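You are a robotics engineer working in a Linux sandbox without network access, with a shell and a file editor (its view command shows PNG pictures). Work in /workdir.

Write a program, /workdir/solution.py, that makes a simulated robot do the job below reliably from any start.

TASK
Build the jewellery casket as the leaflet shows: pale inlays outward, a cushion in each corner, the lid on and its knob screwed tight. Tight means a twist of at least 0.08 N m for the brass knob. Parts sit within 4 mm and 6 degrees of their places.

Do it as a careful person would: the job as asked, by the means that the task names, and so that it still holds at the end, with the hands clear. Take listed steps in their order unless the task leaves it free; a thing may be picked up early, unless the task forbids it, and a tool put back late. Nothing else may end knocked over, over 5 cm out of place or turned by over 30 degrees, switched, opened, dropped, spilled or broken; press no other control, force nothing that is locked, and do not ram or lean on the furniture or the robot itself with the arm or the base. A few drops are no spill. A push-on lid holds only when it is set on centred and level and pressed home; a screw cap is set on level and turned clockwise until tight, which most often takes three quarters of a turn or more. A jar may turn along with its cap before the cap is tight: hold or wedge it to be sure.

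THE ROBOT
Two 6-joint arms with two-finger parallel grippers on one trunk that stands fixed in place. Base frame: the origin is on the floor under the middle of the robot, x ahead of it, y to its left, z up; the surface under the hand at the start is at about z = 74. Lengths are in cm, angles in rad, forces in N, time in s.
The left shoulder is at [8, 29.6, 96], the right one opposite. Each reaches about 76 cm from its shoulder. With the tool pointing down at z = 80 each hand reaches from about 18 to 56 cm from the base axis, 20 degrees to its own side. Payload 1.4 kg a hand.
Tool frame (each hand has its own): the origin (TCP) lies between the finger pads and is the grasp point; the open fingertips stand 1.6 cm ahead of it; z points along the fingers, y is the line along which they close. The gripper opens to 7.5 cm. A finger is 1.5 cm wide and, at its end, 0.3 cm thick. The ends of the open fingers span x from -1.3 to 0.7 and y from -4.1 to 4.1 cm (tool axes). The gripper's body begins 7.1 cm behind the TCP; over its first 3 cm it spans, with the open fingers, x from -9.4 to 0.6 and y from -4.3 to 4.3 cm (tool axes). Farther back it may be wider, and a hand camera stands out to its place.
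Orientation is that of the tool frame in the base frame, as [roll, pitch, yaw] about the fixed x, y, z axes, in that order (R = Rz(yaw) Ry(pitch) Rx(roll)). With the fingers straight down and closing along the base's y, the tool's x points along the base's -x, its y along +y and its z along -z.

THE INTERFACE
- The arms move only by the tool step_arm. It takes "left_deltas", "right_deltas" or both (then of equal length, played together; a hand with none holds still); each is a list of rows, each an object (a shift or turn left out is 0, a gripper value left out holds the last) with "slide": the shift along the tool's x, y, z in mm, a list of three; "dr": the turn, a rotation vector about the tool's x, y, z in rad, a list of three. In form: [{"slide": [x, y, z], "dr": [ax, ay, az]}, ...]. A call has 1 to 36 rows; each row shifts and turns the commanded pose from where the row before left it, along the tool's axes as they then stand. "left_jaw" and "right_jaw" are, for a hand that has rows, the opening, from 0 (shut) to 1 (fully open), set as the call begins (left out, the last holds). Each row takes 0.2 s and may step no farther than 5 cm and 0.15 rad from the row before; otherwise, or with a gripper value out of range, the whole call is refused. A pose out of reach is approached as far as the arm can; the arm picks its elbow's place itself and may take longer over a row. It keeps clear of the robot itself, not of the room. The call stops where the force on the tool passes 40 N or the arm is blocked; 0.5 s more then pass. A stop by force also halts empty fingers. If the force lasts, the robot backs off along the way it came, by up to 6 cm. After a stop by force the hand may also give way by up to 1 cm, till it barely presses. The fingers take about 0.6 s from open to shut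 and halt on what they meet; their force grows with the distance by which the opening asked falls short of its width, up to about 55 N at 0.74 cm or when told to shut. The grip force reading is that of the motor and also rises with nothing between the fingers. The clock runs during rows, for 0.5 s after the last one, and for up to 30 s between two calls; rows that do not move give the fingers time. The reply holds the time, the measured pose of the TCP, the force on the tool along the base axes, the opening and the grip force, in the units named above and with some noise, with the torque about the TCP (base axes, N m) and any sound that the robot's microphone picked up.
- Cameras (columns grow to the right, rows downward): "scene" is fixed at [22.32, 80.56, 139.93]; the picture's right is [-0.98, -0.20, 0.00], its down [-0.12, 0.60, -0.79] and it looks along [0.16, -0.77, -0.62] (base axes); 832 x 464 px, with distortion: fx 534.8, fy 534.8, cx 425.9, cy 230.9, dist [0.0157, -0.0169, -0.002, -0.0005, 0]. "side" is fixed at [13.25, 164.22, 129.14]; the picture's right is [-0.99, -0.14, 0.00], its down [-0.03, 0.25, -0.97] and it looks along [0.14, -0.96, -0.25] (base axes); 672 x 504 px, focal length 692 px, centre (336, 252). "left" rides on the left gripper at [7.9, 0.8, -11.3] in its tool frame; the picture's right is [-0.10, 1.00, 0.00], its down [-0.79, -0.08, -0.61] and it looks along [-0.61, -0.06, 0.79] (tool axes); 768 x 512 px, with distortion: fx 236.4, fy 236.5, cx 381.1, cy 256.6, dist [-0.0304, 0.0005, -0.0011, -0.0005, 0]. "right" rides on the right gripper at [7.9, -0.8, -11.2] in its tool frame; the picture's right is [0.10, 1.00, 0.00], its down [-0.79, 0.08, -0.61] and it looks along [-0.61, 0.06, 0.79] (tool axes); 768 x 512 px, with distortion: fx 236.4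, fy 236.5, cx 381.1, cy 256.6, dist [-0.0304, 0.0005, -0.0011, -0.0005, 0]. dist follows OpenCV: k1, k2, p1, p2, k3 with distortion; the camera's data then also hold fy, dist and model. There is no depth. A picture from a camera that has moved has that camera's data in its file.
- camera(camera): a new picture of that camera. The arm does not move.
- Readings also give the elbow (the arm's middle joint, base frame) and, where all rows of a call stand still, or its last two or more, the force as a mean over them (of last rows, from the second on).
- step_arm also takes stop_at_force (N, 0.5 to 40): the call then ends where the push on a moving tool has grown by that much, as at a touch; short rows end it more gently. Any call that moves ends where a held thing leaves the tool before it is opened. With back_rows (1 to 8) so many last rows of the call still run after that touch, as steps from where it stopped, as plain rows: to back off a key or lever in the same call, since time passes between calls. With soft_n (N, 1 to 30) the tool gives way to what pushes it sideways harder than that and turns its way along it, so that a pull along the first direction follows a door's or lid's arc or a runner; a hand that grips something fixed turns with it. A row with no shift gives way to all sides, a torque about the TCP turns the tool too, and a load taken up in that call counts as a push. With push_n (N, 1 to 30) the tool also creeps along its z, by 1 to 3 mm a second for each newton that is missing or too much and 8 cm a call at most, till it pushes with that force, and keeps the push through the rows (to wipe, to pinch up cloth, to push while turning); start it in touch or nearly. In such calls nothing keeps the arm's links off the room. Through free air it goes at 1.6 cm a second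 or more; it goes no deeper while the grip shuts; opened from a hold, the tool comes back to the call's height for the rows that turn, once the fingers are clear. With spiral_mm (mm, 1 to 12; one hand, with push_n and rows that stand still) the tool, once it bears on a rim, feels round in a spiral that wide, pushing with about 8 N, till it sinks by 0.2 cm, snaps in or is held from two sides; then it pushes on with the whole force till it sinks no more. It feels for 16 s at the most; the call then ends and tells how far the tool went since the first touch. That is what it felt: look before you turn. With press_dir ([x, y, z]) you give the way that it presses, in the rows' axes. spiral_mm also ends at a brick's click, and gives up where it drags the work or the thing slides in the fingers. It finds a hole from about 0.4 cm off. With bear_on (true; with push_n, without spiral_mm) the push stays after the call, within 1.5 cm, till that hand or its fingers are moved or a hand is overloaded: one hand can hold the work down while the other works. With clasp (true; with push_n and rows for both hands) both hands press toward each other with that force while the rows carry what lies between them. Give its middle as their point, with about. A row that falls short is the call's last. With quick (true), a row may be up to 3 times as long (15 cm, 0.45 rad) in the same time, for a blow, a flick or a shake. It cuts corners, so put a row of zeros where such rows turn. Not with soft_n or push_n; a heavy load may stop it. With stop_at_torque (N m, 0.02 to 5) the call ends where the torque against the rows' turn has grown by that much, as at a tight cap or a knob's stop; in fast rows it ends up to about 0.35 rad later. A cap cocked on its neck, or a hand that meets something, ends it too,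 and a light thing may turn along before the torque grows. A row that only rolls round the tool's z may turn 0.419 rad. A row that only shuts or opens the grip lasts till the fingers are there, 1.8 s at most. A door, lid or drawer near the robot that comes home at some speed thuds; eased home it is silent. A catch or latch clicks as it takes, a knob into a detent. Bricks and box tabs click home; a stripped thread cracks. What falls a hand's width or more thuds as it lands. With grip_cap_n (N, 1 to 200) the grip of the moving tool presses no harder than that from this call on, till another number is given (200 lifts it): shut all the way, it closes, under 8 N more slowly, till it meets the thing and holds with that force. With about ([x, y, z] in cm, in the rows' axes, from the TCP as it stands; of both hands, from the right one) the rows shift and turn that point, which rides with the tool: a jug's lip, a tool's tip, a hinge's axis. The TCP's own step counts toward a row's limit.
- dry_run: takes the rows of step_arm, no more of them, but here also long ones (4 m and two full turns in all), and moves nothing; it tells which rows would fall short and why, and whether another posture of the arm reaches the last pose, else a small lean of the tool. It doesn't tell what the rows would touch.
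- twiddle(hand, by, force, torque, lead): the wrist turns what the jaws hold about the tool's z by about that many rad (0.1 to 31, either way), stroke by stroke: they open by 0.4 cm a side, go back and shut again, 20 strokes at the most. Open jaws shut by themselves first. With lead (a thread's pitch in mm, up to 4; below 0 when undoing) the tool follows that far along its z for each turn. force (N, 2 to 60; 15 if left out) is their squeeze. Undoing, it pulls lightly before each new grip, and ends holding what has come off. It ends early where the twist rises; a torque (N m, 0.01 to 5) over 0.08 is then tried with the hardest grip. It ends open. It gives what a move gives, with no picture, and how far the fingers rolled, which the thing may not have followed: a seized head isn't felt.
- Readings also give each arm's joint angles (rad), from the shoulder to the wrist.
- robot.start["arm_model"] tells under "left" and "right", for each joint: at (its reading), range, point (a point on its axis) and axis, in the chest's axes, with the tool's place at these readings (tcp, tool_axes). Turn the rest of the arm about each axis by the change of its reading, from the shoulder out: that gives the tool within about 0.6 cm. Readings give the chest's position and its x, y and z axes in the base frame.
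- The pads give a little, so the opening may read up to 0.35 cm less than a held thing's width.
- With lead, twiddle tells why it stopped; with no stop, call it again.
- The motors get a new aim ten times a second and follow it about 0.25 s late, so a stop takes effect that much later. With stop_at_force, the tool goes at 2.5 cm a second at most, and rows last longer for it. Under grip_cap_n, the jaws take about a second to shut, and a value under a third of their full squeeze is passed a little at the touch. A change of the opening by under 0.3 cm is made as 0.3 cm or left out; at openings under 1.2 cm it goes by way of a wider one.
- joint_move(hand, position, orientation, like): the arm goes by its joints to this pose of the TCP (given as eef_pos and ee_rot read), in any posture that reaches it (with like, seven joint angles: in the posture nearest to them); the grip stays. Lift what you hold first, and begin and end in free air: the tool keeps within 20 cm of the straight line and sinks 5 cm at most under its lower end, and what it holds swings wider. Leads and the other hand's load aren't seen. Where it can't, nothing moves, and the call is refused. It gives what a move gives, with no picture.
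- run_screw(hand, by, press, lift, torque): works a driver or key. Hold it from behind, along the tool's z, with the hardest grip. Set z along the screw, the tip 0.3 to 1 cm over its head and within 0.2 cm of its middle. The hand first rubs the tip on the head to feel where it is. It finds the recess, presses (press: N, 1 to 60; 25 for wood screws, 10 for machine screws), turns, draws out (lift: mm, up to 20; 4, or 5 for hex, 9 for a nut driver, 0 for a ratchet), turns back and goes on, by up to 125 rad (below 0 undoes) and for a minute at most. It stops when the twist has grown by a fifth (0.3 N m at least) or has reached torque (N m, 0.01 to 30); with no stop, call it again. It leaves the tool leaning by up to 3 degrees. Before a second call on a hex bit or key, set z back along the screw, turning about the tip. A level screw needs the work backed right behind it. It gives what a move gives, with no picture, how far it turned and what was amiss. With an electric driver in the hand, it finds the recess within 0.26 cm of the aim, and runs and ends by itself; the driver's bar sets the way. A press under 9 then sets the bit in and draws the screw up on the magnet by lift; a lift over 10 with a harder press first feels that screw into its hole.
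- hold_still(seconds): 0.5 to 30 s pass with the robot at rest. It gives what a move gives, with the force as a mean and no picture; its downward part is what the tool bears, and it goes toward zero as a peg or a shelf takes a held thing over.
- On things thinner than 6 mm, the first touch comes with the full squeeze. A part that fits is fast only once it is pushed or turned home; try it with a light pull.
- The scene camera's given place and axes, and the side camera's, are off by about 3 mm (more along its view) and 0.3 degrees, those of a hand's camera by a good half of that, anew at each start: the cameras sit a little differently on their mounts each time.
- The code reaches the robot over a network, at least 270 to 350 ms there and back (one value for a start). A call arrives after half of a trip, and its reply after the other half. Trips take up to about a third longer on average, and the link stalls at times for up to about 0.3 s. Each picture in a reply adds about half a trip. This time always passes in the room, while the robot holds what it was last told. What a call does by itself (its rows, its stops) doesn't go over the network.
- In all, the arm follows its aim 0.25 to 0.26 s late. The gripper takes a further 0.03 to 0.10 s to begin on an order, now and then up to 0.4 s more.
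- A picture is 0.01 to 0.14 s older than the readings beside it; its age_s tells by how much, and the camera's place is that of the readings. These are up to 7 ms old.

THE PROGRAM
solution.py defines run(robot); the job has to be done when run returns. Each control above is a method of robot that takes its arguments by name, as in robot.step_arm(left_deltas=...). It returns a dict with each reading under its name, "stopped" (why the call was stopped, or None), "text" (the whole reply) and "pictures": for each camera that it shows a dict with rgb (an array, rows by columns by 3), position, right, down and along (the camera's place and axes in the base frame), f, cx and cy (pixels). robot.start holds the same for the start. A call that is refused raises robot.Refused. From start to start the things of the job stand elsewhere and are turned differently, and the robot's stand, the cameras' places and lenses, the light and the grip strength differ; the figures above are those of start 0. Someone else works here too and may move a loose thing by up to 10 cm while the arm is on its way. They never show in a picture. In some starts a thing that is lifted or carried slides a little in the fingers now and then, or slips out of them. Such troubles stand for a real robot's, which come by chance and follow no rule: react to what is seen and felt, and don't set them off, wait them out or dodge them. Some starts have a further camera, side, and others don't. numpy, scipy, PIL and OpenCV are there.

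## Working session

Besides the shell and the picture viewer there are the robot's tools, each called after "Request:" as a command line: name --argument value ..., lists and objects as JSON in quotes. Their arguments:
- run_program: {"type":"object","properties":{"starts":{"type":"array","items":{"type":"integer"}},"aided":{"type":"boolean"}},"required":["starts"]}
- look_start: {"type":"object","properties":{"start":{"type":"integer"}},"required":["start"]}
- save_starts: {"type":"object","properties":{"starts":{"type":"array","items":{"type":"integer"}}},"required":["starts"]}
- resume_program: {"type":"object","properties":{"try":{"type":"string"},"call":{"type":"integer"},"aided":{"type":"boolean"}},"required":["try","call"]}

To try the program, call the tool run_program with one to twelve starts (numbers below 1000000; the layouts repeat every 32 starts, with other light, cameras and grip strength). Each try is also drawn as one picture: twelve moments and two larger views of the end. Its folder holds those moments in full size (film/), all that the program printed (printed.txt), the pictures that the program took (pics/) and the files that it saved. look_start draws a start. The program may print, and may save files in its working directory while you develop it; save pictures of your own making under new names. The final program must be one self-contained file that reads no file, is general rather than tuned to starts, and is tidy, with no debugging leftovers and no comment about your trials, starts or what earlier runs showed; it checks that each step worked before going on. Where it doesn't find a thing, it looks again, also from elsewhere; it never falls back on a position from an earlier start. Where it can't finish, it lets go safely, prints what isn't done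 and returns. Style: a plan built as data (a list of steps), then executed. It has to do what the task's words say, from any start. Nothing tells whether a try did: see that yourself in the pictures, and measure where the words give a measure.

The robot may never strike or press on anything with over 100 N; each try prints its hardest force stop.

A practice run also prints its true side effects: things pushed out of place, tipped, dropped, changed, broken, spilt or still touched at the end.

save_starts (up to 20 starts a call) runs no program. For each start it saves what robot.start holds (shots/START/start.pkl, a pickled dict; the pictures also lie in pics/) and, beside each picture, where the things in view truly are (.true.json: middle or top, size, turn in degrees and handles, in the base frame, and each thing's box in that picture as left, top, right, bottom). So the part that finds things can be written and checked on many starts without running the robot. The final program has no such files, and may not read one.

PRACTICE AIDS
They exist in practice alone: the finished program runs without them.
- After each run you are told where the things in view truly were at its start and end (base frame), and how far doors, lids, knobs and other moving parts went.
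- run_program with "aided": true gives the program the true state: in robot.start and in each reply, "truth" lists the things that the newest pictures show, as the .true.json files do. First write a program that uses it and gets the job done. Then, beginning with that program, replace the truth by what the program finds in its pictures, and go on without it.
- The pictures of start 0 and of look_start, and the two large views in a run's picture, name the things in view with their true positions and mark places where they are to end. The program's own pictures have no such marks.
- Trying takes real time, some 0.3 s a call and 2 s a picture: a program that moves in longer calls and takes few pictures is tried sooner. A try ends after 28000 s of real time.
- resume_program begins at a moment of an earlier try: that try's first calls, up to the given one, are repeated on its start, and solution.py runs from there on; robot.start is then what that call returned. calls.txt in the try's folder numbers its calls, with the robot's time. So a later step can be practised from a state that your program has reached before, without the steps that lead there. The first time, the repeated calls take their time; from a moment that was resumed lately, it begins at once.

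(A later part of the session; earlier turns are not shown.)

```bash
cd /workdir; cat src/plan.py
```

```text
from dataclasses import dataclass, replace
from scipy.optimize import linear_sum_assignment
from hand import *

# ---------------------------------------------------------------- the kinds of parts


@dataclass
class Kind:
    """How one kind of part is held and where it goes."""
    shape: Shape
    seats: list       # its places in the bench frame
    turns: int        # in how many ways, turned about z, it sits alike
    pinches: list     # tool poses in its own frame
    width: float      # between the fingers
    opening: float    # of the fingers as they come and go
    gates: list       # height above the seat at which it enters, the parts that take it there, and where
    force: float = 200
    thin: bool = False

    def fits(self, gap):
        """Whether fingers that stand so far apart can be holding it."""
        return max(0.8 * self.width - 0.25, 0.15) < gap < self.width + 0.6


def pinches(places, yaws, pitches, pad=(0, 0, 1.0)):
    """Tool poses that bring a point of the pads to those places, leant about the closing line."""
    return [frame(place, downward(yaw * DEG, pitch * DEG)) @ frame(-np.array(pad))
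            for place in places for yaw in yaws for pitch in pitches]


def both_ways(*angles):
    return [sense * angle for sense in (-1, 1) for angle in angles]


def board(shape, seats, turns, offsets, depth, host, *more_gates):
    """A panel or divider: pinched by its faces near the top and let down into grooves at both ends."""
    thick, long, tall = shape.bounds[1]
    return Kind(shape, [frame((x, y, FLOOR_Z), rz(yaw * DEG)) for x, y, yaw in seats], turns,
                pinches([(0, y, tall - depth) for y in offsets], (-90, 90), range(-30, 41, 10)), 2 * thick,
                2 * thick + 1.6, [(PANEL_TALL, host, [(0, -long), (0, long)]), *more_gates], thin=True)


PAD = frame(1.0 * Z)
SQUARE, ROUND = range(0, 360, 90), range(0, 360, 30)
KINDS = {
    'post': Kind(POST, [frame((a * HOLE_X, b * HOLE_Y, FLOOR_Z - TENON_TALL), rz(k * np.pi / 2))
                        for k, (a, b) in enumerate(CORNERS)], 1,
                 pinches([(POST_TALL - 2.2) * Z], SQUARE, range(-30, 41, 5))
                 + pinches([(POST_TALL - 1.6) * Z], SQUARE, both_ways(45, 50, *range(55, 136, 10)), (0, 0, 1.45))
                 + pinches([(POST_TALL - 1.3) * Z], SQUARE, (-30, -15), (0.7, 0, 1.3))
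                 + pinches([3.6 * Z], SQUARE, both_ways(90), (0, 0, 2.0))
                 + pinches([2.5 * Z], SQUARE, both_ways(*range(100, 131, 5)), (0, 0, 1.45)),
                 2 * POST_HALF, 3.3, [(TENON_TALL, None, [])]),
    'long panel': board(LONG_PANEL, [(HOLE_X, 0, 180), (-HOLE_X, 0, 0)], 1, (-4, 0, 4), 1.3, 'post'),
    'short panel': board(SHORT_PANEL, [(0, -HOLE_Y, 90), (0, HOLE_Y, -90)], 1, (-2, 0, 2), 1.3, 'post'),
    'long divider': board(LONG_DIVIDER, [(0, 0, 0)], 2, (-4.4, 0, 4.4), 0.9, 'short panel'),
    'cross divider': board(CROSS_DIVIDER, [(0, -SLOT_Y, 90), (0, SLOT_Y, 90)], 2, (-2.6, -1.5, 1.5, 2.6), 0.8,
                           'long panel', (DIVIDER_TALL, 'long divider', [(0, 0)])),
    'cushion': Kind(CUSHION, [frame((a * 2.7, b * 5.22, FLOOR_Z)) for a, b in CORNERS], 4,
                    pinches([(CUSHION_TALL - 0.6) * Z], SQUARE, range(-30, 41, 10), (0, 0, 1.35))
                    + pinches([(CUSHION_TALL - 0.6) * Z], SQUARE, (-35, -20), (1.1, 0, 1.35)),
                    4.3, 6.2, [(2.9, None, [])], force=8),
    'lid': Kind(LID, [frame((RIM_Z - LID_PLUG) * Z)], 2,
                [H for pitch in range(0, 41, 5) for H in
                 pinches([(LID_TOP + 0.1 + 0.004 * pitch) * Z], ROUND, [pitch], (min(0.025 * pitch, 0.5), 0, 1.6))],
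                0.44, 2.0, [(LID_PLUG, 'post', [(a * HOLE_X, b * HOLE_Y) for a, b in CORNERS])]),
    'knob': Kind(KNOB, [frame((RIM_Z - LID_PLUG + LID_TOP) * Z)], 12,
                 pinches([1.85 * Z], ROUND, range(0, 41, 10), (0, 0, 1.1)),
                 2.4, 3.8, [(STUD_TOP - LID_TOP, 'lid', [(0, 0)])], force=20),
}
KINDS['lid with knob'] = replace(KINDS['lid'], pinches=[frame(LID_TOP * Z) @ H for H in KINDS['knob'].pinches],
                                 width=2.4, opening=3.8, force=25)
# How a fallen post is taken that lies too far off and too much askew to be taken by its sides.
ENDWISE = replace(KINDS['post'], width=POST_TALL, opening=7.5, force=20,
                  pinches=[frame(POST_TALL / 2 * Z, rz(angle * DEG) @ rx(np.pi / 2)) @ H for angle in SQUARE
                           for H in pinches([0 * Z], (0, 180), range(0, 46, 5), (0.1, 0, 1.35))])


def kind_of(body):
    return ENDWISE if body.endwise else KINDS[body.name]


# ---------------------------------------------------------------- choosing hand, pinch and place

# Where the casket's base is best worked on, and the point of the bench frame that the mat's weight bears on.
WORK_PLACE, MAT_MIDDLE = (46, 4), (-3, 1, 0)


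@dataclass
class Move:
    """A hand takes a body by a pinch to a target: a seat if final, else a spot to take it anew from."""
    hand: Hand
    body: Body
    pinch: np.ndarray
    target: np.ndarray
    final: bool


def strain(hand, T):
    """How near to its limits the arm is with the tool at T; infinite beyond them."""
    q = hand.joints_for(T, np.zeros(6), 2)
    spare = np.minimum(q - hand.chain.limits[:, 0], hand.chain.limits[:, 1] - q)
    spare[2] = q[2] - 0.33
    distance = body_distance(hand.chain.forward(q)) if spare.min() > 0.07 else 0
    return ((0.12 / spare) ** 2).sum() + max(0, 2.5 - distance) ** 2 if distance > 0.6 else np.inf


def leant(hand, T, pivot, angle):
    """A board at T, leant toward the arm about the line along it through a point of its own."""
    away = np.sign(T[:2, 0] @ (T[:2, 3] - hand.chain.base[:2]))
    return T @ frame(pivot, ry(-away * angle)) @ frame(-pivot)


def stance(hand, kind, T, pinch, heights, pivot):
    """The least lean at which the hand has the part so high above T, and the strain at it."""
    for lean in np.arange(0, 29 if kind.thin else 1, 2) * DEG:
        tool = leant(hand, T, pivot, lean) @ pinch
        if hand.chain.inverse(tool)[2] > -0.4:
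            total = strain(hand, shifted(tool, max(heights) * Z))
            if total < (2.2 if kind.thin else 12):
                return lean, total + strain(hand, shifted(tool, min(heights) * Z))
    return 0, np.inf


def skewed(T, pinch, angle):
    """The pose into which closing fingers turn a part at T if they come turned by that angle about the vertical."""
    pad = (T @ pinch @ PAD)[:3, 3]
    return frame(pad, rz(angle)) @ frame(-pad) @ T


def ratings(hands, body, T, final=False, skew=0):
    """For each hand and pinch, how awkward it is to hold the body at T."""
    world, kind = hands[0].world, kind_of(body)
    others, own, wide = world.cloud(T[:3, 3], [body]), apply(T, body.shape.P), kind.opening + 2 * abs(skew)
    heights = (kind.gates[0][0] * (body.name == 'cushion'), kind.gates[0][0] + 0.8) if final else (0, 1.5)
    costs = np.full((len(hands), len(kind.pinches)), np.inf)
    for j, pinch in enumerate(kind.pinches):
        if (T @ pinch)[2, 2] > -0.45:
            continue
        pose = skewed(T, pinch, skew)
        tool = shifted(pose @ pinch, (heights[0] + 0.7 * (heights[0] > 0)) * Z)
        for i, hand in enumerate(hands):
            lean, cost = stance(hand, kind, pose, pinch, heights, np.zeros(3) if final else pinch[:3, 3])
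            if final and body.name == 'knob':
                cost += strain(hand, T @ frame(R=rz(-45 * DEG)) @ pinch)
            costs[i, j] = cost + lean / DEG * (0.8 if final else 0.3)
        if np.isfinite(costs[:, j]).any():
            room, above = world.room(tool, kind.width, wide - 0.7 * final, others)
            room = min(room, world.room(tool, wide, wide, own)[0] + 0.2 * (body.name != 'cushion'))
            aside = np.hypot(*(pinch @ PAD)[:2, 3]) * (0.15 * kind.thin + 1.5 * (body.name in STREWN))
            looking_away = ramp(tool[:2, 0] @ (world.S[:2, 3] - tool[:2, 3]), 0, 20)
            costs[:, j] += (6 * (1 + tool[2, 2]) + aside + 1.5 * looking_away + (0.5 / room) ** 2
                            if room > 0.15 and above > 0.1 else np.inf)
    return costs


def picking_costs(hands, body, endwise=False):
    """The ratings for taking a part as it lies; a strewn one is taken askew if it cannot well be taken squarely."""
    best, body.endwise = None, endwise
    for skew in np.array((0, -12, 12, -24, 24, -36, 36) if body.name in STREWN and not endwise else (0,)) * DEG:
        costs = ratings(hands, body, body.T, skew=skew) + 8 * abs(skew)
        for hand, barred in body.barred:
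            costs[hands.index(hand), [pinch is barred for pinch in kind_of(body).pinches]] = np.inf
        if best is None or costs.min() < best.min():
            best, body.skew = costs, skew
        if best.min() < 9:
            break
    return best


def free_spots(world, body, rests, count=3):
    """Poses on bare felt, apart from each other, where a part can be set down in one of the given ways."""
    cell, cloud = 0.5, apply(inv(world.S), world.cloud(world.S[:3, 3], [body], 60))
    xs, ys = np.arange(MAT_X[0], MAT_X[1], cell), np.arange(-MAT_Y, MAT_Y, cell)
    free = np.pad(np.ones((len(xs) - 2, len(ys) - 2), np.uint8), 1)
    for x, y, z in cloud[cloud[:, 2] > MAT_Z + 0.3]:
        cv2.circle(free, (round((y - ys[0]) / cell), round((x - xs[0]) / cell)), round(0.25 * (z - MAT_Z) / cell), 0, -1)
    for b in (b for b in world.bodies if b is not body and b.name in ('lid', 'bench')):
        half = (7.2, 9.6) if b.name == 'bench' else b.shape.bounds[1, :2]
        corners = apply(inv(world.S) @ b.T, np.c_[np.array(CORNERS) * half, np.zeros(4)])
        cv2.fillConvexPoly(free, np.round((corners[:, 1::-1] - (ys[0], xs[0])) / cell).astype(np.int32), 0)
    clear = np.pad(cell * cv2.distanceTransform(free, cv2.DIST_L2, 5), 40)
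    P, poses = apply(world.S, grid(xs, ys, (MAT_Z,))).reshape(len(xs), len(ys), 3), []
    for rest in rests:
        cells = np.unique(np.round(apply(rest, body.shape.P)[:, :2] / cell).astype(int) + 40, axis=0)
        room = np.min([clear[i:i + len(xs), j:j + len(ys)] for i, j in cells], 0)
        worth = np.where(room > 1.1, np.minimum(room, 3.5), -99) - 0.06 * np.hypot(P[..., 0] - 38, P[..., 1])
        for _ in range(count):
            if worth.max() > -50:
                spot = P[np.unravel_index(worth.argmax(), worth.shape)]
                poses.append(frame(spot, world.S[:3, :3]) @ rest)
                worth[np.linalg.norm(P - spot, axis=2) < 9] = -99
    return poses


def standing_spots(world, body):
    turn = 360 // min(KINDS[body.name].turns, 4)
    return free_spots(world, body, [frame(R=rz(yaw * DEG)) for yaw in range(0, turn, 45)])


def lying_spots(world, post):
    """Poses of a fallen post on bare felt with the same face up."""
    roll = max(SQUARE, key=lambda angle: (post.T[:3, :3] @ rz(-angle * DEG))[2] @ -X)
    return free_spots(world, post, [frame(POST_HALF * Z, rz(yaw * DEG) @ ry(np.pi / 2) @ rz(roll * DEG)) @ frame(-3.5 * Z)
                                    for yaw in range(0, 360, 30)])


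def cheapest(hands, body, targets, totals, final=False):
    """The move that costs least by a table of targets, hands and pinches; None if none is possible."""
    if not np.isfinite(totals).any():
        return None
    k, i, j = np.unravel_index(np.argmin(totals), np.shape(totals))
    return Move(hands[i], body, kind_of(body).pinches[j], targets[k], final)


def detour(hands, body, picking, placing):
    """The first leg of the best way to a seat by way of one or two new holds, or None."""
    world, goals = hands[0].world, [(costs, 0) for costs in placing]
    for spots in (standing_spots, lying_spots)[:1 + fallen(body)]:
        poses = spots(world, body)
        stops = [ratings(hands, body, T) for T in poses]
        goals += [(costs, min((costs + goal).min() + rest for goal, rest in goals) + 3) for costs in stops]
        move = cheapest(hands, body, poses, [picking + costs + rest for costs, rest in goals[len(goals) - len(poses):]])
        if move:
            return move
    return None


def fetch(hands, post):
    """A move that takes a fallen post by its ends to where it is easily taken by its sides, or None."""
    poses = lying_spots(hands[0].world, post)
    onward = [ratings(hands, post, T).min() for T in poses]
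    picking = picking_costs(hands, post, True)
    return cheapest(hands, post, poses, [picking + ratings(hands, post, T) + rest for T, rest in zip(poses, onward)])


def free_seats(world, name):
    """The seats of that kind that are still empty, the farthest first."""
    seats = [world.S @ seat for seat in KINDS[name].seats]
    return sorted((T for T in seats if all(apart(T, b.seat)[0] > 1 for b in world.fitted(name))), key=lambda T: -T[0, 3])


def choose(hands, bodies):
    """The next move for one of these parts of a kind, or None if none can be brought nearer its seat."""
    if not bodies:
        return None
    world, name = hands[0].world, bodies[0].name
    turns = [frame(R=rz(2 * np.pi * k / KINDS[name].turns)) for k in range(KINDS[name].turns)]
    seats = [[T @ turn for turn in turns] for T in free_seats(world, name)]
    picking = np.array([picking_costs(hands, body) for body in bodies])
    placing = np.array([[ratings(hands, bodies[0], T, True) for T in turned_ways] for turned_ways in seats])
    totals = placing[:, None] + picking[None, :, None]
    leaning = [name == 'cushion' and not flat_level(world.S, b.middle()) for b in bodies]
    best = np.where(leaning, np.inf, totals.min((2, 3, 4)))
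    stuck = np.isinf(picking).all((1, 2))
    pairs = zip(*linear_sum_assignment(np.minimum(best, 25) + 25 * stuck))
    for s, b in sorted(pairs, key=lambda pair: best[pair] < 25 or upright(bodies[pair[1]].T)):
        note('choose', name, s, b, best)  # dev
        if best[s, b] < 25:
            return cheapest(hands, bodies[b], seats[s], totals[s, b], True)
        move = None if stuck[b] else detour(hands, bodies[b], picking[b], placing[s])
        move = move or fallen(bodies[b]) and fetch(hands, bodies[b])
        if move:
            return move
    return None


def shelve(hands, body):
    """A move that stands the part on bare felt, or None."""
    return detour(hands, body, picking_costs(hands, body), [0])


def working_shift(world):
    """How far the mat has still to be slid for all on it to be in easy reach, and to leave room for all behind it."""
    x, y, _ = world.S[:3, 3]
    behind = any(fallen(post) and post.middle()[0] > x + MAT_X[1] for post in world.loose('post'))
    nearer = x - WORK_PLACE[0] + 3 * behind
    if nearer < -4.5:
        return 2.8 * X
    return np.array([-nearer, np.clip(WORK_PLACE[1] - y, 0.4 * nearer, 1.2 * nearer), 0]) * (nearer > 2.5)


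def in_the_way(world, shift):
    """The loose parts that the mat would shove or drag off the table as it slides by that much."""
    def swept(body):
        x, y, _ = apply(inv(world.S) @ body.T, body.shape.P).T
        return shift[0] < 0 and (x.min() < MAT_X[0] + 6 or y.max() > MAT_Y - 1) or shift[0] > 0 and x.max() > MAT_X[1]

    return [b for b in world.parts() if not world.rides(b) and swept(b)]


def best_haul(hands, shift):
    """The hand, and its pose on the holed strip, that slides the mat by that much most easily and most squarely."""
    world, options = hands[0].world, []
    cloud = world.cloud(apply(world.S, STRIP_X * X), [world.bench], 30)
    for pinch in pinches([(STRIP_X, y, STRIP_Z - 0.35) for y in np.arange(-7.5, 9.1, 1.5)], (-90, 90), (-20, -10, 0, 10, 20)):
        T = world.S @ pinch
        room, above = world.room(T, 2.8, 4.4, cloud)
        askew = np.cross(T[:3, 3] - apply(world.S, MAT_MIDDLE), unit(shift))[2]
        if room > 0.25 and above > 0.1:
            options += [(sum(strain(hand, shifted(T, d)) for d in (0 * Z, 3 * Z, shift, shift + 3 * Z)) / 2
                         + (askew / 4) ** 2 + (0.6 / room) ** 2 + 12 * (1 + T[2, 2]), hand, T) for hand in hands]
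    cost, hand, T = min(options, key=lambda option: option[0], default=(np.inf, None, None))
    note('haul', cost, hand and hand.side, hand and apply(inv(world.S), T[:3, 3]), hand and T[:3, 0], shift)  # dev
    if np.isinf(cost):
        raise Trouble('no hand can get hold of the mat')
    return hand, T
```

```bash
cd /workdir; cat src/work.py
```

```text
from plan import *

# ---------------------------------------------------------------- taking and placing parts

# The play of a part in its seat, and the height from which one that is well inside drops home by itself.
CLEARANCE, SEATED = 0.055, 0.8
# How far a held part may have shifted and turned in the fingers between two looks.
IN_HAND = [0.06, 0.04, 0.05, 0.006, 0.01, 0.008]
# The grip under which the fingers slip round a tight knob, and the twist that shows it to be tight (N, N m).
TWIST_GRIP, TIGHT = 16, 0.11


class Search:
    """Where a seat may truly be against where it is seen: across, along and turned, in its own frame."""

    def __init__(self, half):
        self.half = half
        spread = np.array([0.04, 0.04, min(0.025 / half[1], 0.015)])
        self.guesses = np.random.default_rng(0).standard_t(3, (1500, 3)) * spread
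        self.weight = np.ones(len(self.guesses))

    def chance(self, tried, blur):
        """For each attempt and each guess, how likely the part is to go in."""
        off = np.abs(tried[:, None] - self.guesses)
        excess = off[..., :2] + off[..., 2:] * self.half[::-1] - CLEARANCE
        return (0.5 - 0.5 * np.tanh(excess / blur)).prod(-1)

    def best(self):
        options = self.guesses[:300] * (1, 1, 0.7)
        return options[(self.chance(options, 0.04) @ self.weight).argmax()]

    def blocked(self, tried):
        self.weight *= 1 - 0.85 * self.chance(tried[None], 0.025)[0]


def fit_in_place(body, views, bodies, sigma, prior=None):
    """Fits a part that should be at rest close to a known pose; gives how well the views bear it out."""
    align(body, views, bodies, [body], sigma, (6, 3, 2), prior)
    return merit(body, views, bodies)


def hides_felt(view, body, bodies):
    """Whether the felt that lies behind a body is indeed hidden."""
    lo, hi = body.shape.bounds
    P, eye = apply(body.T, lo + (hi - lo) * grid(*[np.arange(0.15, 0.9, 0.1)] * 3)), view.T[:3, 3]
    P, others = P[view.shows(P)], [b for b in bodies if b is not body]
    length, material, _, _ = cast(others, eye, P - eye)
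    P = P[(material == FELT) & (length > 1)]
    return len(P) < 20 or view.sample(view.project(P)[None], felt_and_velvet(view))[0, :, 0].mean() < 0.55


def inspect(hand, body):
    """Looks at a part from close by, and puts its pose right."""
    world, view, before, grooves = hand.world, hand.look(), body.T, body.grooves
    if body.name in STREWN:
        refine(world.S, body, [view], world.bodies, span=0.45 if view.sure else 1.35)
        if body.merit < 0.15:
            other = Body(body.name, body.shape, before)
            refine(world.S, other, [view], [b for b in world.bodies if b is not body] + [other], resting_poses(world.S, other), 1.35)
            if other.merit > max(0.21, body.merit + 0.12):
                body.T, body.merit, body.grooves = other.T, other.merit, other.grooves
        # A thing that a search has found again where it was doubted is there, however poorly it shows from here.
        there = (body.merit > 0.03 or agreement(body, [view], world.bodies)[1] < 15
                 or any(apart(before, T)[0] < 0.8 for T in world.doubted))
    else:
        sigma = [0.1, 0.1, 0.01, 0.002, 0.002 if body.shape is LID else 0.03, 0.02]
        body.merit = fit_in_place(body, [view], world.bodies, sigma)
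        there = hides_felt(view, body, world.bodies)
    note('inspect', body.name, there, body.merit, body.grooves, agreement(body, [view], world.bodies)[1], twist(before, body.T) * MM, body=body)  # dev
    if not there:
        world.bodies.remove(body)
        world.doubted.append(before)
        raise Trouble(f'the {body.name} is not where it was seen')
    if body.merit < 0.03:
        body.T, body.grooves = before, grooves
    distance, angle = apart(before, body.T)
    if distance > 1.5 or angle > 0.3:
        raise Replan(f'the {body.name} lies otherwise than it seemed')


def fit_held(hand, sigma):
    """Looks how the held part lies in the hand; sigma is along and about the tool's axes at the pads."""
    check_grip(hand)
    body, bodies, views = hand.held, hand.world.bodies, [hand.look(), hand.overview()]
    tool, pad = views[0].tool, inv(hand.grip) @ PAD
    R = pad[:3, :3]
    root = np.block([[R, np.cross(pad[:3, 3], R.T).T], [np.zeros((3, 3)), R]]) * sigma
    worth = fit_in_place(body, views, bodies, root)
    if body.name == 'cushion':
        onto_button(body, views[0], bodies)
    note('held', worth, twist(hand.grip @ pad, inv(tool) @ body.T @ pad) * MM, body=body)  # dev
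    hand.grip = inv(tool) @ body.T
    return views


def pick(hand, body, pinch):
    """Takes a part and lifts it clear."""
    kind = kind_of(body)

    def goal():
        pose = skewed(body.T, pinch, body.skew)
        lean, cost = stance(hand, kind, pose, pinch, (0, 1.5), pinch[:3, 3])
        if np.isinf(cost):
            raise Unreachable(f'the {body.name} is out of reach that way')
        return leant(hand, pose, (pinch @ PAD)[:3, 3], lean) @ pinch

    hand.commands(hand.route(goal()))
    hand.rebase()
    hand.travel(hand.raised(goal()), jaw=kind.opening + 2 * abs(body.skew))
    inspect(hand, body)
    hand.go(hand.raised(goal(), apply(body.T, body.shape.P)[:, 2].max() + 0.5), step=1.2)
    inspect(hand, body)
    T = goal()
    hand.go(shifted(T, 0.2 * (body.name == 'lid') * Z), step=0.8)
    hand.nudge(T, within=0.1, landing=False)
    if body.name == 'lid' or hand.tool[2, 3] < T[2, 3] - 0.25:
        hand.swing(T[2, 3] - hand.tool[2, 3] - 0.35 * (body.name == 'lid'), np.eye(4))
        hand.relax()
    hand.look()
    pad, lean = inv(hand.tool) @ body.T @ pinch @ PAD, apart(body.T @ pinch, T)[1]
    if kind.thin and lean > 3 * DEG:
        # A hard grip would wedge a leaning board in its slot: it is drawn out lightly first.
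        hand.set_jaw(0, 3)
        outward = unit((T[:3, 2] - body.T[:3, :3] @ pinch[:3, 2]) * (1, 1, 0))
        hand.go(shifted(hand.tool, 1.8 * Z + 0.25 * outward), step=0.06, free=False)
        note('drawn', lean / DEG, hand.gap, hand.squeeze)  # dev
    hand.set_jaw(0, kind.force)
    if not kind.fits(hand.gap):
        hand.set_jaw(kind.opening)
        raise Trouble(f'the fingers did not close on the {body.name}')
    squared = frame(pad[:3, 3] * (1, 0, 1), ry(np.arctan2(pad[0, 2], pad[2, 2])))
    hand.hold(body, squared @ inv(pinch @ PAD))
    hand.go(shifted(hand.tool, 1.5 * Z), step=0.5, free=False)
    hand.rise()
    fit_held(hand, [0.1, 0.05, 0.08 + lean / 2, 0.01, 0.01, 0.015])


def aim(hand, seat, level, views):
    """The seat as the parts that take the held one at that level truly stand."""
    world, gates = hand.world, KINDS[hand.held.name].gates
    _, name, points = ([gates[0]] + [gate for gate in gates if gate[0] > level - 0.4])[-1]
    if not name:
        return seat
    points, shifts = apply(seat, np.c_[points, np.full(len(points), gates[0][0])]), []
    for point in points:
        host = min(world.fitted(name), key=lambda b: np.linalg.norm(b.middle() - point))
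        if views[0].sure:
            fit_in_place(host, views, world.bodies, [0.03, 0.03, 0.005, 0.003, 0.003, 0.1 / host.shape.bounds[1, 1] / 4], host.T)
        shifts.append(apply(host.T @ inv(host.seat), point) - point)
    arms, shifts = (points - points.mean(0)) * (1, 1, 0), np.array(shifts) * (1, 1, 0)
    turn = np.cross(arms, shifts)[:, 2].sum() / ((arms ** 2).sum() + 1e-6)
    note('aim', name, shifts[:, :2].ravel() * 10, turn / DEG)  # dev
    return twisted(seat, np.r_[shifts.mean(0), 0, 0, turn])


def height(hand, seat):
    """How far the highest end of the held part's lower edge is above the seat."""
    ends = hand.held.shape.bounds[1, 1] * np.array([-Y, Y])
    return apply(hand.tool @ hand.grip, ends)[:, 2].max() - seat[2, 3]


def check_grip(hand):
    """Makes sure that the fingers still have what they took."""
    body = hand.held
    if hand.gap < kind_of(body).width and not kind_of(body).fits(hand.gap):
        hand.held, hand.load = None, np.zeros(3)
        hand.world.bodies.remove(body)
        raise Trouble(f'the {body.name} has slipped from the fingers')


def sink(hand, seat, rider):
    """Lowers the held part into its seat for as long as it follows; gives the height at which it stays."""
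    for _ in range(8):
        level = max(height(hand, seat) - 1.4, -0.45)
        hand.go(shifted(seat, level * Z) @ inv(rider), step=0.3, free=False)
        note('sink', level, height(hand, seat), hand.force)  # dev
        if level < -0.4 or height(hand, seat) > level + 0.6:
            break
    hand.look(learn=False)
    return hand.held.T[2, 3] - seat[2, 3]


def shake_down(hand, seat, rider, level):
    """Sinks the held part; where it sticks well inside, it is lifted a little and let down at places round about."""
    left = sink(hand, seat, rider)
    for k in range(1, 15):
        if SEATED < left < level - 1.1:
            aside = shifted(seat, 0.09 * np.sqrt(k) * rz(2.4 * k) @ X)
            hand.go(shifted(aside, (left + 0.5) * Z) @ inv(rider), step=0.3, free=False)
            left = sink(hand, aside, rider)
            note('shaken', k, left * 10, twist(np.eye(4), inv(seat) @ hand.held.T) * MM)  # dev
    return left


def hover(hand, seat, level, slant):
    """Brings the held part just over a level above its seat; gives the seat as it is seen from there."""
    for _ in range(2):
        J = hand.chain.jacobian(hand.q, hand.grip[:3, 3])
        hand.go(shifted(seat, level * Z + 0.6 * J[:3, 1] / J[2, 1]) @ inv(hand.grip @ slant), step=0.4)
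        target = aim(hand, seat, level, fit_held(hand, IN_HAND))
        if apart(hand.held.T @ slant, shifted(target, level * Z))[0] < 1.5:
            break
    return target


def insert(hand, seat):
    """Feels the held part into its seat: sets it down where the seat most likely is, till it goes in."""
    body, kind = hand.held, KINDS[hand.held.name]
    level, half = kind.gates[0][0], body.shape.bounds[1, :2] if body.name != 'post' else np.full(2, 0.43)
    lean, _ = stance(hand, kind, seat, inv(hand.grip), (0, level + 0.8), np.zeros(3))
    slant = inv(leant(hand, seat, np.zeros(3), lean)) @ seat
    hand.travel(shifted(seat, (level + 1.6) * Z) @ inv(hand.grip @ slant))
    fit_held(hand, IN_HAND)
    search, drift, target, misfits = Search(half), np.zeros(3), None, 0
    note('insert', body.name, 'lean', lean / DEG, 'q', hand.q)  # dev
    for attempt in range(20):
        if target is None or attempt % 6 == 0:
            target = hover(hand, seat, level, slant)
        entry, rider, wish = shifted(target, level * Z), hand.grip @ slant, search.best()
        x, y, yaw = wish - drift
        hand.nudge(entry @ frame((x, y, 0), rz(yaw)), rider, 0.03 + 0.002 * half[1], half[1])
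        hand.swing(-height(hand, entry) - 0.7, rider)
        check_grip(hand)
        read = twist(np.eye(4), inv(entry) @ hand.tool @ rider)  # dev
        landed = twist(np.eye(4), inv(entry) @ hand.look(learn=False).tool @ rider)
        note('landed', 'wish', wish * (10, 10, 57), 'seen', landed * MM, 'read', read[:3] * 10, body=body)  # dev
        before, top = height(hand, entry), landed[2] + kind.thin * half[1] * abs(landed[3])
        if top > -0.33:
            hand.swing(-1.2 if kind.thin else -1.5, rider)
        given = before - height(hand, entry)
        entered = given > 0.35 or top - given < -0.33
        left = level + landed[2]
        if entered:
            left = sink(hand, target, rider) if lean else shake_down(hand, target, rider, level)
        note('pushed', given * 10)  # dev
        if entered: note('sunk', attempt, left * 10, twist(np.eye(4), inv(target) @ body.T) * MM, body=body)  # dev
        if left < min(SEATED, level - 0.35) or lean and left < level - 0.45:
            return left
        if entered:
            hand.go(shifted(hand.tool, max(level + 0.8 - left, 0.6) * Z), step=0.3, free=False)
            target, misfits = None, misfits + 1
            if misfits > 1:
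                break
        elif 0.25 < landed[2] < 1.5:
            # It has touched down early, so it has slid down in the fingers.
            hand.grip, target = inv(hand.tool) @ shifted(hand.tool @ hand.grip, -landed[2] * Z), None
        search.blocked(landed[[0, 1, 5]])
        drift += (landed[[0, 1, 5]] - wish).clip(-0.15, 0.15) / min(attempt + 2, 4)
    raise Trouble(f'the {body.name} does not go in')


def lower(hand, T):
    """Brings the held part down onto bare felt."""
    hand.travel(shifted(T, 1.5 * Z) @ inv(hand.grip))
    fit_held(hand, IN_HAND)
    hand.go(shifted(T, 0.5 * Z) @ inv(hand.grip), step=0.4)
    hand.nudge(T, hand.grip, 0.1)
    hand.swing(-height(hand, T) - 0.2, hand.grip)


def outward(world, seat):
    """The way from a seat toward its corner of the casket."""
    return world.S[:3, :3] @ unit(np.sign(apply(inv(world.S), seat[:3, 3]) * (1, 1, 0)))


def lower_cushion(hand, seat):
    """Brings the held cushion down between the walls of its corner, as deep as the fingers can follow."""
    out = outward(hand.world, seat)
    hand.travel(shifted(seat, (PANEL_TALL + 1.2) * Z - 0.28 * out) @ inv(hand.grip))
    fit_held(hand, IN_HAND)
    hand.go(shifted(seat, (DIVIDER_TALL + 0.7) * Z - 0.2 * out) @ inv(hand.grip), step=0.4, free=False)
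    fit_held(hand, IN_HAND)
    hand.nudge(shifted(seat, DIVIDER_TALL * Z + 0.12 * out), hand.grip, 0.05)
    hand.swing(RIM_Z - 0.35 - apply(hand.tool, hand_corners(hand.gap))[:, 2].min(), hand.grip)
    note('dropping', twist(seat, hand.tool @ hand.grip) * MM, out)  # dev


def press(hand, body, point, depth=0.9):
    """Pushes shut fingers down on a point of a part, aiming so much deeper; gives how high over it they stay."""
    def awkwardness(T):
        effort = strain(hand, T) + strain(hand, hand.raised(T, clear)) + 12 * (1 + T[2, 2]) + apart(hand.tool, T)[1]
        return effort + 20 * max(0, 0.4 - hand.world.room(T, 0, 0, others)[0]) if effort < np.inf else effort

    others, clear = hand.world.cloud(point, [body], 20), max(hand.lowest(hand.tool), hand.world.ceiling())
    T = min(pinches([point + 0.8 * Z], range(-180, 180, 20), range(0, 41, 10), (0.1, 0, 1.6)), key=awkwardness)
    hand.travel(hand.raised(T, clear), clear, jaw=0, grip_cap_n=8)
    hand.look()
    hand.go(shifted(T, -(0.8 + depth) * Z), step=0.4, free=False)
    high = hand.lowest(hand.look(learn=False).tool) - point[2]
    note('pressed', body.name, depth, high * 10, twist(T, hand.tool)[:2] * 10, hand.force, 'pitch', np.arccos(-T[2, 2]) / DEG)  # dev
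    hand.rise()
    return high


def press_home(hand, body, seat):
    """Presses a post or a board down, and feels whether it stands as high as it should."""
    high = press(hand, body, apply(seat, body.shape.bounds[1, 2] * Z))
    if high > 0.3:
        body.T = shifted(seat, high * Z)
        raise Trouble(f'the {body.name} has not gone all the way down')
    if high < -0.55 and body.name == 'post' and body.merit < 0.05:
        hand.world.bodies.remove(body)
        raise Trouble('the post has not stayed where it was put')


def bed_down(hand, cushion, seat):
    """Feels whether a cushion lies flat in its corner; if it is caught on a divider, it is pushed down on that side."""
    top, inward = apply(seat, CUSHION_TALL * Z), -outward(hand.world, seat)
    for depth in 1, 2, 2.8, None:
        if press(hand, cushion, top + 0.6 * inward) < 0.3:
            return
        for turn in (0.8, -0.8) if depth else ():
            press(hand, cushion, top + 1.2 * rz(turn) @ inward, depth)
    print('A cushion does not lie flat in its corner.')


def start_thread(hand, seat):
    """Lets the held knob down over its stud and gives it a first turn."""
    level = KINDS['knob'].gates[0][0]
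    hand.travel(shifted(seat, (level + 1.6) * Z) @ inv(hand.grip))
    fit_held(hand, IN_HAND)
    for x, y in (0, 0), (0.2, 0), (-0.2, 0), (0, 0.2), (0, -0.2), (0, 0):
        target = hover(hand, seat, level, np.eye(4))
        hand.nudge(shifted(target, (x, y, level)), hand.grip, 0.05)
        hand.swing(-height(hand, target) - 0.5, hand.grip)
        hand.look(learn=False)
        note('landed', twist(target, hand.held.T) * MM, body=hand.held)  # dev
        if hand.held.T[2, 3] < target[2, 3] + level - 0.07:
            turns = [target @ frame(0.2 * Z, rz(-angle * DEG)) @ inv(hand.grip) for angle in range(5, 46, 5)]
            return hand.follow([T for T in turns if strain(hand, T) < np.inf] or turns[:1], free=False)
    raise Trouble('the knob does not go onto its stud')


def knob_height(hand, knob):
    """Looks how high the knob stands on its stud."""
    world, view = hand.world, hand.look()
    lid, = world.fitted('lid')
    lid.T = frame((*lid.T[:2, 3], lid.seat[2, 3]), rz(heading(lid.T)))
    fit_in_place(lid, [view], world.bodies, [0.2, 0.2, 0.01, 0.002, 0.002, 0.04])
    knob.T = lid.T @ frame((LID_TOP + 0.25) * Z)
    knob.merit = fit_in_place(knob, [view], world.bodies, [0.03, 0.03, 0.4, 0.01, 0.01, 0.01])
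    note('knob', (knob.T[2, 3] - lid.T[2, 3] - LID_TOP) * 10, knob.merit, 'lid', merit(lid, [view], world.bodies), twist(lid.seat, lid.T) * MM, body=knob)  # dev
    return knob.T[2, 3] - lid.T[2, 3] - LID_TOP


def best_stroke(hands, knob):
    """The hand that turns the knob most easily, its pinch, and the angles at which a stroke begins and ends."""
    world, options = hands[0].world, []
    axis, cloud = frame(knob.T[:3, 3]), world.cloud(knob.T[:3, 3], [knob])
    for hand, pinch in product(hands, pinches([2.05 * Z], [0], range(0, 46, 5), (0, 0, 1.1))):
        ring = [axis @ frame(R=rz(angle * DEG)) @ pinch for angle in range(-180, 181, 15)]
        costs = [strain(hand, shifted(T, Z)) for T in ring]
        costs = [cost if cost < 20 and min(world.room(T, 2.4, 3.6, cloud)) > 0.3 else np.inf for cost, T in zip(costs, ring)]
        options += [(max(costs[k:k + n + 1]) + 12 * (1 + pinch[2, 2]) + 24 / n, hand, pinch, 15 * (k + n) - 180, 15 * k - 180)
                    for n in range(2, 9) for k in range(25 - n)]
    cost, *stroke = min(options, key=lambda option: option[0])
    if np.isinf(cost):
        raise Trouble('no hand can turn the knob')
    return stroke


def screw(hand, knob, pinch, first, last):
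    """Turns the knob clockwise, stroke by stroke, till it is down and has twice stood up to the twist."""
    lid, = hand.world.fitted('lid')

    def poses(start, end, step=4):
        axis = frame((*(lid.T[:2, 3] + lid.seat[:2, 3]) / 2, lid.seat[2, 3] + LID_TOP))
        return [axis @ frame(R=rz(angle * DEG)) @ pinch for angle in np.linspace(start, end, 2 + abs(end - start) // step)[1:]]

    note('screw', hand.side, np.arccos(-pinch[2, 2]) / DEG, first, last)  # dev
    hand.travel(shifted(poses(first, first)[0], 2.2 * Z), jaw=3.6)
    knob_height(hand, knob)
    hand.go(poses(first, first)[0], step=0.6)
    start, twists, held, down = first, [], 0, 0
    for k in range(13 * 360 // (first - last)):
        if k % 5 == 4:
            hand.rebase()
        gap = knob_height(hand, knob)
        down += (first - last) * (gap < 0.05 and knob.merit > 0.1)
        if gap < 0.16 and held > 1 or down > 900:
            return
        hand.set_jaw(0, TWIST_GRIP)
        if not KINDS['knob'].fits(hand.gap):
            raise Trouble('the fingers did not close on the knob')
        hand.follow(poses(start, last), free=False)
        twists.append(hand.reply[hand.side + '_torque'][2])
        held = held + 1 if len(twists) > 2 and twists[-1] > np.median(twists[:-1]) + TIGHT else 0
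        note('stroke', len(twists), twists[-1], held, hand.gap, hand.squeeze, (hand.command - hand.q)[5] * 1e3, hand.force)  # dev
        hand.relax()
        hand.set_jaw(3.6)
        start = last + 30 if held else first
        hand.follow(poses(last, start, 7))
    raise Trouble('the knob does not get tight')


def check_lid(hand, lid):
    """Looks whether the lid still sits well; if not, it finds how it lies and counts it as loose."""
    world, views, seat = hand.world, [hand.look(), hand.overview()], lid.seat
    starts = [shifted(seat, z * Z) @ frame(R=rz(yaw * DEG)) for z, turns in ((0, range(-6, 7, 3)), (0.5, range(-30, 10, 3)))
              for yaw in turns]
    worth = fit_in_place(lid, views, world.bodies, [0.3, 0.3, 0.1, 0.01, 0.01, 0.05])
    if worth < 0.15:
        best_fit(lid, views, world.bodies, starts, scatter(2, 0.2), [0.2, 0.2, 0.2, 0.03, 0.03, 0.03])
    off = twist(seat, lid.T)
    note('lid', worth, merit(lid, views, world.bodies), off * MM, body=lid)  # dev
    if np.hypot(*off[:2]) > 0.22 or abs(off[5]) > 3.5 * DEG or off[2] > 0.2:
        lid.seat = None


def settle(hand, body, target):
    """Looks where a part that was let go at a target has come to rest."""
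    world, views = hand.world, [hand.look(), hand.overview()]
    body.T = target
    body.merit, seen = fit_in_place(body, views, world.bodies, [0.15, 0.15, 0.02, 0.005, 0.005, 0.05]), body.T
    note('left', body.name, body.merit, twist(target, seen) * MM, body=body)  # dev
    if body.name == 'post' and body.merit > 0:
        turn_by_grooves(body, views, world.bodies, body.T[:3, :3] @ body.grooves)
        note('grooves', body.grooves, apart(body.T, seen)[1] / DEG)  # dev
        if apart(body.T, seen)[1] > 1:
            raise Replan('the post has its grooves elsewhere than it seemed')


def check_seated(hand, body, seat):
    """Makes sure, by look or by touch, that a part which was let go is in its seat."""
    if body.shape is LID:
        body.T = body.seat = seat
        return check_lid(hand, body)
    if body.name == 'knob':
        if knob_height(hand, body) > 0.75 or body.merit < 0.05:
            raise Trouble('the knob has not stayed on its stud')
    elif body.name == 'cushion':
        body.T = seat
        with suppress(Unreachable):
            bed_down(hand, body, seat)
    else:
        settle(hand, body, seat)
        with suppress(Unreachable):
            press_home(hand, body, seat)
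    body.seat = seat


def place(move):
    """Puts the held part at its target, lets go, and checks that it stays there."""
    hand, body, target = move.hand, move.body, move.target
    kind, left = kind_of(body), 0
    if not move.final:
        lower(hand, target)
    elif body.name == 'cushion':
        lower_cushion(hand, target)
    elif body.name == 'knob':
        start_thread(hand, target)
    else:
        left = insert(hand, target)
    if left > SEATED:
        # The board leans in the mouth of its grooves: pushed upright between loose fingers, it slides down.
        across, sine = target[:3, 0], abs(body.T[:3, 2] @ target[:3, 0])
        way = across * ((target[:3, 3] - apply(hand.tool, PAD[:3, 3])) @ across)
        hand.let_go(kind.width + 0.45 + 1.7 * sine)
        hand.go(shifted(hand.tool, way + 0.3 * unit(way)), step=0.15)
        hand.set_jaw(kind.opening)
    else:
        hand.let_go(kind.opening - 0.7 * move.final)
    hand.rise(hand.world.ceiling() + 0.5)
    (check_seated if move.final else settle)(hand, body, target)


def haul(hand, T, shift):
    """Takes the mat by its holed strip at T, eases its weight and slides it, pulling as hard as that takes."""
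    world = hand.world
    hand.rebase()
    hand.travel(hand.raised(T), jaw=4.4)
    for goal in hand.raised(T, STRIP_Z + 0.6), T:
        hand.look()
        hand.go(goal, step=0.8)
    hand.set_jaw(0)
    start, hand.load = hand.tool, 3 * Z
    try:
        for _ in range(45):
            done = (hand.tool - start)[:3, 3] * (1, 1, 0)
            step = (shift - done) * min(1, 1.5 / np.linalg.norm(shift - done))
            if (shift - done) @ unit(shift) < 0.4 or not 2.3 < hand.gap < 3.5 or np.linalg.norm(hand.load) > 30:
                break
            hand.follow(between(shifted(start, done), shifted(start, done + step), 0.3), free=False)
            hand.load = hand.load + 1.3 * (done + step - (hand.tool - start)[:3, 3]) * (1, 1, 0)
            note('hauled', twist(start, hand.tool) * MM, hand.load, hand.force, hand.gap)  # dev
    finally:
        world.move_bench(shifted(world.S, (hand.tool - start)[:3, 3] * (1, 1, 0)))
        hand.load = np.zeros(3)
        hand.relax()
        hand.set_jaw(4.4)
        hand.rise()


def track_bench(hand, pivot):
    """Looks with the fixed camera how the mat has turned about the point that it was slid by."""
    world, view = hand.world, hand.overview(aligned=False)
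    guess, sigma = world.S, [0.5, 0.5, 0.001, 0.0001, 0.0001, 0.03]
    starts = [frame(pivot, rz(angle * DEG)) @ frame(-pivot) @ guess for angle in np.arange(-15, 15.1, 1.5)]
    best_fit(world.bench, [view], [world.table, world.bench], starts, scatter(1.2, 0.3), sigma)
    for _ in range(2):
        world.move_bench(frame(world.bench.T[:3, 3] * (1, 1, 0), rz(heading(world.bench.T))))
        share, count = align(world.bench, [view], world.bodies, [world.bench], sigma, (3, 2))
    world.move_bench(frame(world.bench.T[:3, 3] * (1, 1, 0), rz(heading(world.bench.T))))
    note('tracked', share, count, twist(guess, world.S) * MM, 'S', world.S[:2, 3], heading(world.S) / DEG)  # dev
    if share < 0.4:
        raise Trouble('the mat is not seen where it should be')


def put_down(hand):
    """Stands the held part on bare felt, wherever the hand does so most easily, or else where it was taken from."""
    body, world = hand.held, hand.world
    check_grip(hand)

    def awkwardness(T):
        tool = T @ inv(hand.grip)
        room, above = world.room(tool, hand.gap, kind_of(body).opening, world.cloud(T[:3, 3], [body]))
        return strain(hand, tool) + strain(hand, shifted(tool, 2 * Z)) + 30 * (room < 0.15 or above < 0.1)

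    spots = free_spots(world, body, [frame(R=rz(yaw * DEG)) for yaw in range(0, 360, 30)], 5)
    place(Move(hand, body, inv(hand.grip), min([hand.taken_from] + spots, key=lambda T: 25 if T is hand.taken_from else awkwardness(T)), False))
```

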